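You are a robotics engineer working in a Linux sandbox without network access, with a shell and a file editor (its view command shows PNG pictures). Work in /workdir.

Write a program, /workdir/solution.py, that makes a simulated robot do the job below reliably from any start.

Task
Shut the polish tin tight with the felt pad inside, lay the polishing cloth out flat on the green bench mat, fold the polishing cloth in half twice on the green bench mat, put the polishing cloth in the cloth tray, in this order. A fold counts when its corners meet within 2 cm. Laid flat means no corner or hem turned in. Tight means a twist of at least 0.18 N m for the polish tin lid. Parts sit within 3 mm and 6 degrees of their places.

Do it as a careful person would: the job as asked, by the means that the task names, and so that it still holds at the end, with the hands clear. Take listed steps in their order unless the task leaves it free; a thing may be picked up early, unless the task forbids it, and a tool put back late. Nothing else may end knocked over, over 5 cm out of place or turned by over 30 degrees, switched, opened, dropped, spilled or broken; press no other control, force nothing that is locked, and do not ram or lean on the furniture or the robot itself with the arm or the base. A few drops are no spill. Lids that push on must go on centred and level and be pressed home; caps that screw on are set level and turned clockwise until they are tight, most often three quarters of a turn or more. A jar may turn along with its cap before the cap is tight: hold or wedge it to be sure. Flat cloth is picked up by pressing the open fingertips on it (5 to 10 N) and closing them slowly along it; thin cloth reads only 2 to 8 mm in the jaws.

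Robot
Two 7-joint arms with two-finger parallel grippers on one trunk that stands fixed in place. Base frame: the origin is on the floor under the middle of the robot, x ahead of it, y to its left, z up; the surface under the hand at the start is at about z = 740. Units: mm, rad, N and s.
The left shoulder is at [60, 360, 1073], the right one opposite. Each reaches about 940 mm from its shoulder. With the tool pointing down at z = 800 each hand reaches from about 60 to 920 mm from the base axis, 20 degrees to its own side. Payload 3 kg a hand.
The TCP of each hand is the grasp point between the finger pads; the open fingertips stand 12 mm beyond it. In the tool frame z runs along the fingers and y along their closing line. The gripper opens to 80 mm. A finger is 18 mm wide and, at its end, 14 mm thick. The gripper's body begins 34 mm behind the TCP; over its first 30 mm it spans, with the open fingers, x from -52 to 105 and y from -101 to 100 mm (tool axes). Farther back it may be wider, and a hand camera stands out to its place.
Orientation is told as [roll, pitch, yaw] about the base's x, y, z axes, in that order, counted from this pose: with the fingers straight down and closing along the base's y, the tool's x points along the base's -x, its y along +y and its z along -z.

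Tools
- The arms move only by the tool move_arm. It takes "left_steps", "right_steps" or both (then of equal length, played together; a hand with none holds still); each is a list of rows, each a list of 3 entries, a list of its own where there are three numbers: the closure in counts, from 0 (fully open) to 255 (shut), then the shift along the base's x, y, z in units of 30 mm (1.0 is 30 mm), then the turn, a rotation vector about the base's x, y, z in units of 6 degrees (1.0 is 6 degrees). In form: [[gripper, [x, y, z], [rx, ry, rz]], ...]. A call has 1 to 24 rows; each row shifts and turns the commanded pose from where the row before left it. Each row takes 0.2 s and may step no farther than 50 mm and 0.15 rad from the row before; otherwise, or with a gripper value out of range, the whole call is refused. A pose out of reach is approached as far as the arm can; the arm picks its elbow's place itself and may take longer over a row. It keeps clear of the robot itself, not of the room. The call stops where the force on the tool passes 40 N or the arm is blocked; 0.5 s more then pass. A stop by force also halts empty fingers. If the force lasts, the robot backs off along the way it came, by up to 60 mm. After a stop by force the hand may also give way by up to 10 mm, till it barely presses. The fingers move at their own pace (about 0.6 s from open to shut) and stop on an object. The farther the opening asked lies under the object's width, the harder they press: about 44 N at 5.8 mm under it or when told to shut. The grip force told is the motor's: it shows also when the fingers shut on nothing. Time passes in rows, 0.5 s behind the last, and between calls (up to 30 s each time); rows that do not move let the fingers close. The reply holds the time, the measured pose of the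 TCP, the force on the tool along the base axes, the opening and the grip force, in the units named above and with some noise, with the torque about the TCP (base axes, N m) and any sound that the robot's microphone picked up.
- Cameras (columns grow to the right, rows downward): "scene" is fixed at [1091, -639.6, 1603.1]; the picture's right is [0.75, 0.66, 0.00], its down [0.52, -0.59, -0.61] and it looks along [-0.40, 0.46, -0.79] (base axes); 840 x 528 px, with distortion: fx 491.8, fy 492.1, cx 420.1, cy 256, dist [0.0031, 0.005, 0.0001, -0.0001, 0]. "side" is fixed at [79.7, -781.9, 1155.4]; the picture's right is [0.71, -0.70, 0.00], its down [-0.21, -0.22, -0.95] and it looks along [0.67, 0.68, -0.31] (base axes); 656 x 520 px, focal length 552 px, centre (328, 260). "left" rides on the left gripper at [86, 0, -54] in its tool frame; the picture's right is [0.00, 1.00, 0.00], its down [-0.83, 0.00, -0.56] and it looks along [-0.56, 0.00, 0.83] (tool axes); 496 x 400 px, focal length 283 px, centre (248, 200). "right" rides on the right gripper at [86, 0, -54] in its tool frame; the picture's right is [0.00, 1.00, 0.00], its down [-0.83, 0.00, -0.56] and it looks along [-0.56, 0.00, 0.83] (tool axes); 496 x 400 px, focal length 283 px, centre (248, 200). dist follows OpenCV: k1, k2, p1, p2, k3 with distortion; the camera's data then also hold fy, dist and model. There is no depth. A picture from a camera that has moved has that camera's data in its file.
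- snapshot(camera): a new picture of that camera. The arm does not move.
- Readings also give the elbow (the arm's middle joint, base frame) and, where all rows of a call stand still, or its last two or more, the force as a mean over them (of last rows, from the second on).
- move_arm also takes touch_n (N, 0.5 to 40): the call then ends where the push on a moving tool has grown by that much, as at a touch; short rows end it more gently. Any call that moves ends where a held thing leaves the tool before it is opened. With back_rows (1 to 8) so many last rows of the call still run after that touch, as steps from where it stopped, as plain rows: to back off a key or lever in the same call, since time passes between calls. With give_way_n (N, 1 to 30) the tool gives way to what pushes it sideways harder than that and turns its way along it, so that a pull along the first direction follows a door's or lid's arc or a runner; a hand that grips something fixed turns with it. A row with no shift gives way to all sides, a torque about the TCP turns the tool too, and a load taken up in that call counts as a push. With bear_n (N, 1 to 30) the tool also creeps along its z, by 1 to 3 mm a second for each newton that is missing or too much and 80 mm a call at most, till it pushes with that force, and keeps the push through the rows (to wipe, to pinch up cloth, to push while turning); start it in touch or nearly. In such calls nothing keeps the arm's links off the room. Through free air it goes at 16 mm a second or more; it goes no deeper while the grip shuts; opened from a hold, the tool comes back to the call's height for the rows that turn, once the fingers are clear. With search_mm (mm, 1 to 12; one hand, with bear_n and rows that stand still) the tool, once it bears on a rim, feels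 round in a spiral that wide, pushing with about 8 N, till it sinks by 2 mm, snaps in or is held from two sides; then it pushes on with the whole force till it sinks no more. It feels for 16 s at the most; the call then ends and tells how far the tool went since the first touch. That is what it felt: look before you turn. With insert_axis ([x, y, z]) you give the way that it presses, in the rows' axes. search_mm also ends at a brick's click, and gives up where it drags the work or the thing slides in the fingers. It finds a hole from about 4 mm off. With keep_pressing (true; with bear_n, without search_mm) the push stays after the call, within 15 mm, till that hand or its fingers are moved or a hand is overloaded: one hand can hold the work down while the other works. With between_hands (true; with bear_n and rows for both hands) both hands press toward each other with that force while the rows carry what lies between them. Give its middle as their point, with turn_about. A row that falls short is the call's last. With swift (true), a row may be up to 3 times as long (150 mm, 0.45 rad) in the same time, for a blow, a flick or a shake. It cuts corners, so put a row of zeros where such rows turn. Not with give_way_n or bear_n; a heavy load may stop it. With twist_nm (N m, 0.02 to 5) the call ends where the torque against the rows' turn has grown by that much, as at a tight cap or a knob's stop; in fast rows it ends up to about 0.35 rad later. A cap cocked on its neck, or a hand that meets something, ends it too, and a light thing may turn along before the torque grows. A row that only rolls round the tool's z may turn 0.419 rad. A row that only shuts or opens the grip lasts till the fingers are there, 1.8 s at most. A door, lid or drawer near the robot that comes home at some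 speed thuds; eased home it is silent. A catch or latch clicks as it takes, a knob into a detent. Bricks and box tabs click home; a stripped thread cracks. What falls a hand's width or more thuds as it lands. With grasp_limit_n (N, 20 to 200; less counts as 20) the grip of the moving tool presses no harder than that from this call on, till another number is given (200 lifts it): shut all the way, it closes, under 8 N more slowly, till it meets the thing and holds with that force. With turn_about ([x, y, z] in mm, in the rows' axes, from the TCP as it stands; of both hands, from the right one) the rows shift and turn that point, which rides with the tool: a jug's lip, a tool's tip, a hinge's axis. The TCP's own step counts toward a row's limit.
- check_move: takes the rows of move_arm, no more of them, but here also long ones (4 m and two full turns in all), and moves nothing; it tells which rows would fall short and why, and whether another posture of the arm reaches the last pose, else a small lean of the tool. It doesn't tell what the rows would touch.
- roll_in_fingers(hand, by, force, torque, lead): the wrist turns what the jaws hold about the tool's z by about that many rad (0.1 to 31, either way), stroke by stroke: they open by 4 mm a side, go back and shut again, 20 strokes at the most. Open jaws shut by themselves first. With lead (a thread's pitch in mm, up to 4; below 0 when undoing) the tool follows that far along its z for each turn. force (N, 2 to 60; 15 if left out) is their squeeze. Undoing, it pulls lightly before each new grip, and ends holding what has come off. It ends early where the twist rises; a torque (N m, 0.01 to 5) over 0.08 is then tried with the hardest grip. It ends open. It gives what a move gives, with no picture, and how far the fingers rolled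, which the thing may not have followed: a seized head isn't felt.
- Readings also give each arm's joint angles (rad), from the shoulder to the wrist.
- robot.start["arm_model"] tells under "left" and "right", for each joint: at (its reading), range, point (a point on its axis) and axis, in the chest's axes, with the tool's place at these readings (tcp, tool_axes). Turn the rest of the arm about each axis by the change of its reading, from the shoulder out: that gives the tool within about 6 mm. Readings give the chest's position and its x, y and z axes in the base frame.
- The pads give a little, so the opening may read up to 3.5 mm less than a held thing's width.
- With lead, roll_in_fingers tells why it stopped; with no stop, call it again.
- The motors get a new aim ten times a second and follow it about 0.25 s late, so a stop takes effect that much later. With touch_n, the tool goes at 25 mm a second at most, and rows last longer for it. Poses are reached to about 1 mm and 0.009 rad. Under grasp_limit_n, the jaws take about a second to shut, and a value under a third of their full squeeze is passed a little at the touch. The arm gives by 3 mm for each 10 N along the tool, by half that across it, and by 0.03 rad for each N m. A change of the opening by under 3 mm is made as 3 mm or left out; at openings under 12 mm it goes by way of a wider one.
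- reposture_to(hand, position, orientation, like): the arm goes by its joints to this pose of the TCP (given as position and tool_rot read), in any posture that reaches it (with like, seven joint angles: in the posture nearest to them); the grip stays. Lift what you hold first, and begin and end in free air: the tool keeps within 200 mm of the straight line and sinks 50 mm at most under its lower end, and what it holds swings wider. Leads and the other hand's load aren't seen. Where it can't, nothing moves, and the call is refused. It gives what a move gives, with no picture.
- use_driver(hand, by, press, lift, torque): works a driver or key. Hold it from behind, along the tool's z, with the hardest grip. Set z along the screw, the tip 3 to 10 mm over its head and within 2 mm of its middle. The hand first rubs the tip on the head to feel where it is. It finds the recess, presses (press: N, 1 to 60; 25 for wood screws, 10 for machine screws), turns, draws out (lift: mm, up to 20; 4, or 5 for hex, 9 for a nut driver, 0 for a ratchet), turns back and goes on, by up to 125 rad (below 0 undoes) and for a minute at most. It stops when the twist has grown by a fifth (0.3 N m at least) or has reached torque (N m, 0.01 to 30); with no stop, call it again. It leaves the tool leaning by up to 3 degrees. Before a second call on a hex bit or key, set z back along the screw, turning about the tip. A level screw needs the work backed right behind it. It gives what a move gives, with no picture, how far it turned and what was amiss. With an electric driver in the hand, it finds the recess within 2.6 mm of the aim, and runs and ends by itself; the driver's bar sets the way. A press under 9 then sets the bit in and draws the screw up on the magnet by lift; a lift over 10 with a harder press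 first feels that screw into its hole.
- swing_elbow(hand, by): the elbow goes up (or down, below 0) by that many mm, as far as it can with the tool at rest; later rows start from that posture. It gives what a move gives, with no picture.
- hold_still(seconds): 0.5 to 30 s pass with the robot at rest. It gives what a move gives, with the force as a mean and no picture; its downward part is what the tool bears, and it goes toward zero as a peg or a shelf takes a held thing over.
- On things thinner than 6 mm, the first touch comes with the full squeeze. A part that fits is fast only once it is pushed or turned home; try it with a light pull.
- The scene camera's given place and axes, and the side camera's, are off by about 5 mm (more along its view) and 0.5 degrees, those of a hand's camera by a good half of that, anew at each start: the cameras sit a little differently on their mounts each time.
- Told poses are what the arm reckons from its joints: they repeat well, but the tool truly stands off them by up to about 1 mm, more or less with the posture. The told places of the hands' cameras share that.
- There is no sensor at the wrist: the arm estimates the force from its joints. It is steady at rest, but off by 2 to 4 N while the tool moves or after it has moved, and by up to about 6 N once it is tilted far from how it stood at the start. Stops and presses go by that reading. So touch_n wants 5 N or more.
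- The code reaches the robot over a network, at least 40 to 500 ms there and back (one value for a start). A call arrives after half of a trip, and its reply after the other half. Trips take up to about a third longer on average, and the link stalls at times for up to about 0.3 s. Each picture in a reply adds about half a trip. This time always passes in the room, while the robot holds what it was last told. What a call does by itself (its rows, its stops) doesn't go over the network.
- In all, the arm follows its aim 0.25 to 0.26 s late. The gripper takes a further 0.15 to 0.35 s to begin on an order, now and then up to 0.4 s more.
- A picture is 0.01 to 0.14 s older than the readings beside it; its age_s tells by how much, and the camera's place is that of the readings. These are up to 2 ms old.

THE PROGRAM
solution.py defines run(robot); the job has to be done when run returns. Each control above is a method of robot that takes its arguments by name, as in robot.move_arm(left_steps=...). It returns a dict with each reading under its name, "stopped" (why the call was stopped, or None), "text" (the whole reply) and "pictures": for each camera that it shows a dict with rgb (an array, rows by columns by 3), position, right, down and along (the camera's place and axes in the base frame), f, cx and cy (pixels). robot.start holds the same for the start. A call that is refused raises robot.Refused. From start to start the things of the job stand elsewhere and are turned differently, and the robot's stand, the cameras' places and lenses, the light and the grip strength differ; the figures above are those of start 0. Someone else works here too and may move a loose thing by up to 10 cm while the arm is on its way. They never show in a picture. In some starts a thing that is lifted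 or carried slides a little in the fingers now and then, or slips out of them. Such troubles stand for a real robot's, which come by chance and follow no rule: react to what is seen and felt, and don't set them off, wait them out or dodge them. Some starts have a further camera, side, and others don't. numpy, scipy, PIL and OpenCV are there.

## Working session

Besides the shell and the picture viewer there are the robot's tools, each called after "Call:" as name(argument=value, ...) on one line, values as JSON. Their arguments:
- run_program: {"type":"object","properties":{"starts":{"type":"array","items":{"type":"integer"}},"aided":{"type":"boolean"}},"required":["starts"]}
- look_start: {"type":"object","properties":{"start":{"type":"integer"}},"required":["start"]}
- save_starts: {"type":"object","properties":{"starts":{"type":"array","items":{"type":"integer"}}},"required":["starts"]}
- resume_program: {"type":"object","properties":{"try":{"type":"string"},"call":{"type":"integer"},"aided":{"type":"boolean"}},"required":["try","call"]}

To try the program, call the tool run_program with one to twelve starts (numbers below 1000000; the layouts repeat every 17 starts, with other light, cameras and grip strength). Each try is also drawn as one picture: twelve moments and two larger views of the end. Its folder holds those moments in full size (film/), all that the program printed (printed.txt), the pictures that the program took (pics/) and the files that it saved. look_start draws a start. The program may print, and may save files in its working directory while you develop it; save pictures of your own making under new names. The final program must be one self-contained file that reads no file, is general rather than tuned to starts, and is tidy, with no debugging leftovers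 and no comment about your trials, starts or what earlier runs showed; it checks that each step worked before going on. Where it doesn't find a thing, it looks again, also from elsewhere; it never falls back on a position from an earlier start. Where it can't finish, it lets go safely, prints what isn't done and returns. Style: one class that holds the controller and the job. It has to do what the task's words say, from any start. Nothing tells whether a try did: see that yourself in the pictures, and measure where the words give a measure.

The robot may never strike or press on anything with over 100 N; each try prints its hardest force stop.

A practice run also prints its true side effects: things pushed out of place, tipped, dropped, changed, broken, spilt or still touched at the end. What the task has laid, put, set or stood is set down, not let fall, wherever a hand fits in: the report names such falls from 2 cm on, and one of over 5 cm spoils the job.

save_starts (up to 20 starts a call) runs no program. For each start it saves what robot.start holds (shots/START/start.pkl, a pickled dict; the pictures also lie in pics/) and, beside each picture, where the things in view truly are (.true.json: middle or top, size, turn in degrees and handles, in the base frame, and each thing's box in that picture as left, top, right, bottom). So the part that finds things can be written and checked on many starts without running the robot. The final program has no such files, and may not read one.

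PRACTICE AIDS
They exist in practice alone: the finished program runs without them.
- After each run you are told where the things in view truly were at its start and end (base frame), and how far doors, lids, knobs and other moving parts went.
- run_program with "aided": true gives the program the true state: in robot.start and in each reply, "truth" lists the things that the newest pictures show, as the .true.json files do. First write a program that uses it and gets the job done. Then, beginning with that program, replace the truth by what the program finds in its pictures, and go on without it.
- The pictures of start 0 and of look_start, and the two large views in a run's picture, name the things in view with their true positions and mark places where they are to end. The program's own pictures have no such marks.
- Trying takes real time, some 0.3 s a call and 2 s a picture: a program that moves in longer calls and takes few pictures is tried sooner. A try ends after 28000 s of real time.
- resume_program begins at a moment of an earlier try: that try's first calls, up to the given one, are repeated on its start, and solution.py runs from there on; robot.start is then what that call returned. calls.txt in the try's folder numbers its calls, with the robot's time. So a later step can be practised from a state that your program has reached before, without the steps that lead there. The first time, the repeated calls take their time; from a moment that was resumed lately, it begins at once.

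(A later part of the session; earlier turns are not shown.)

View /workdir/v/m.png

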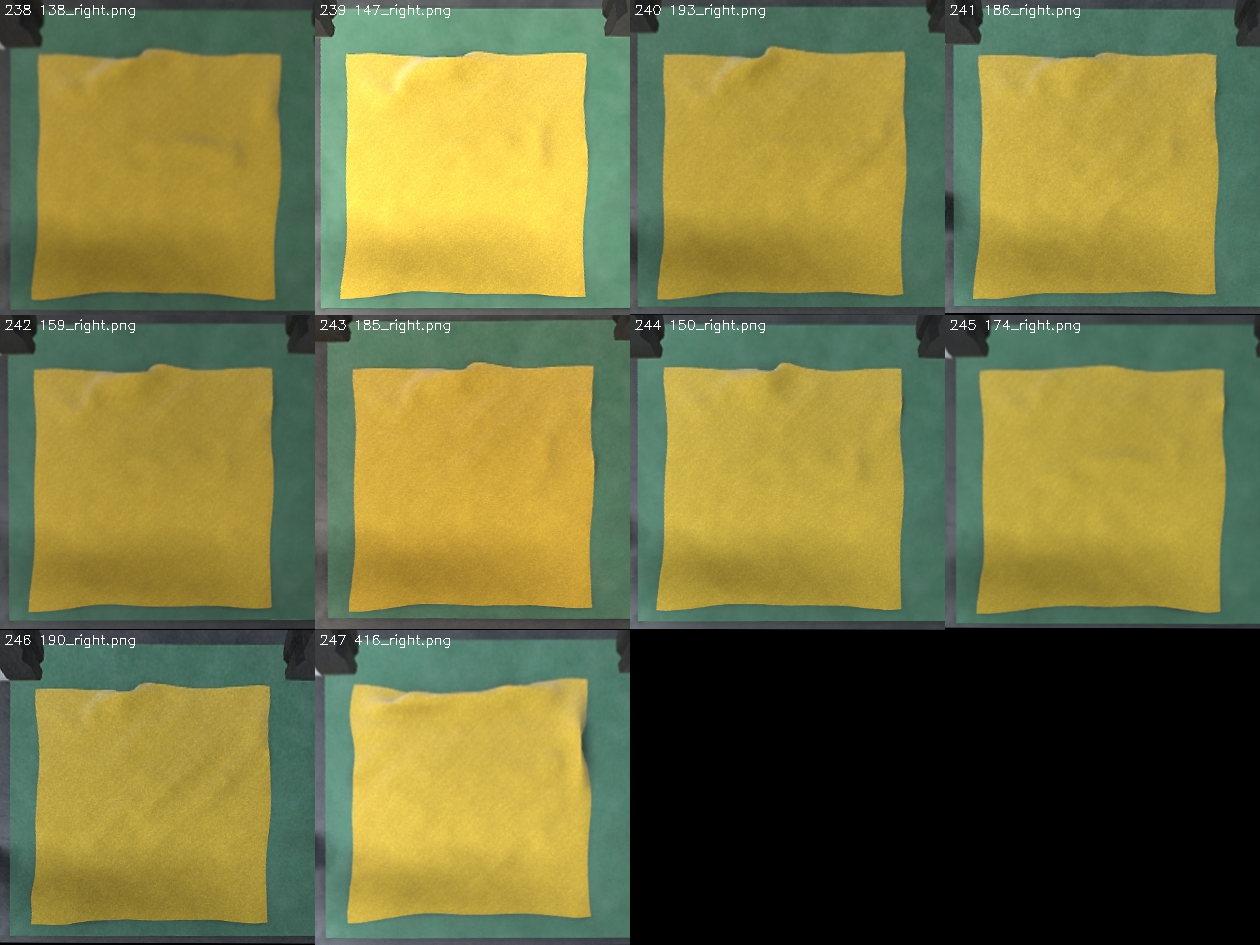

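View /workdir/runs/192_start247/film.png

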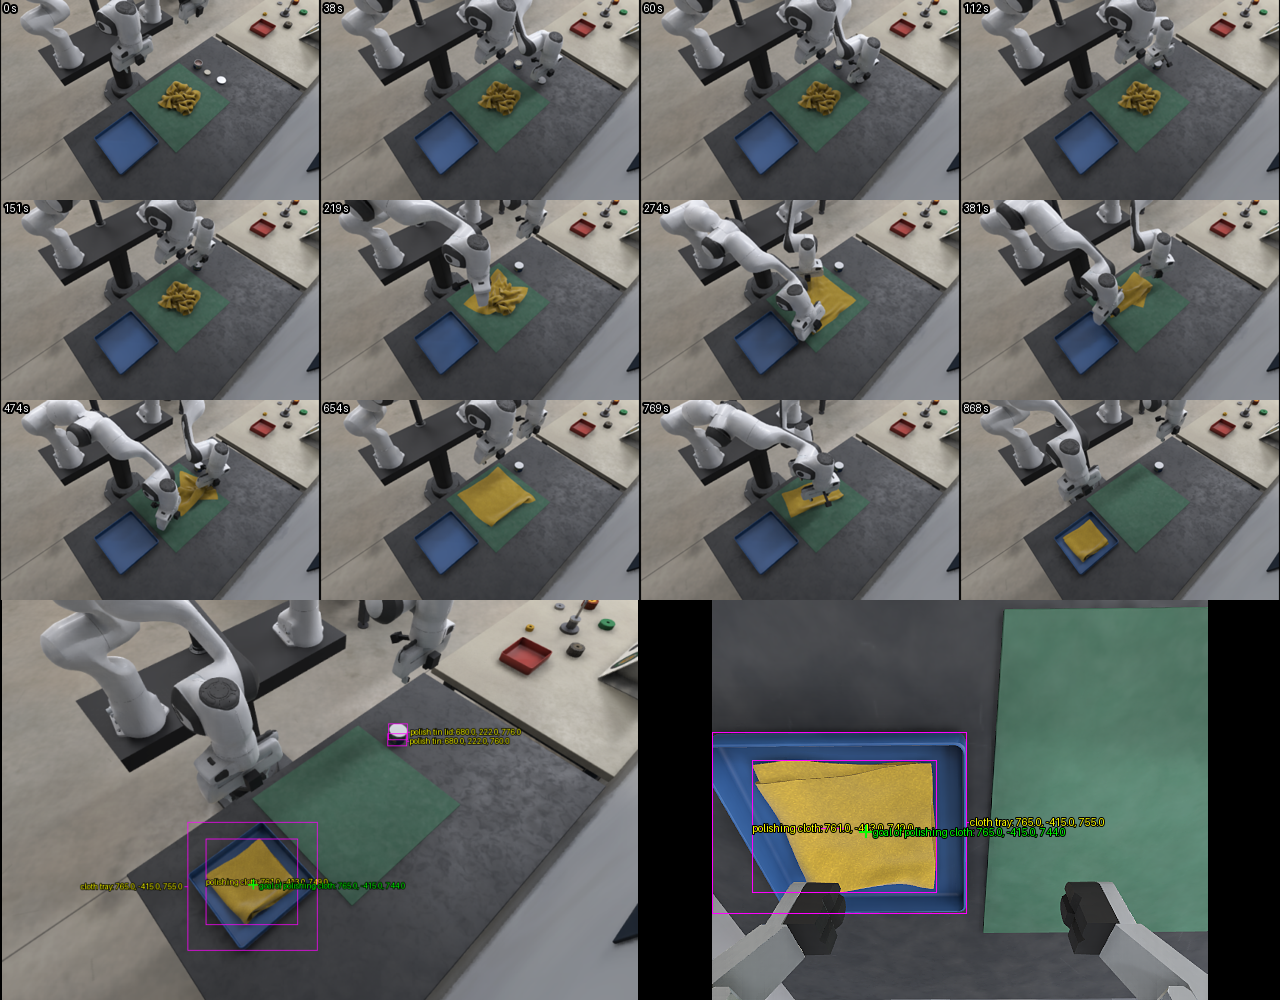

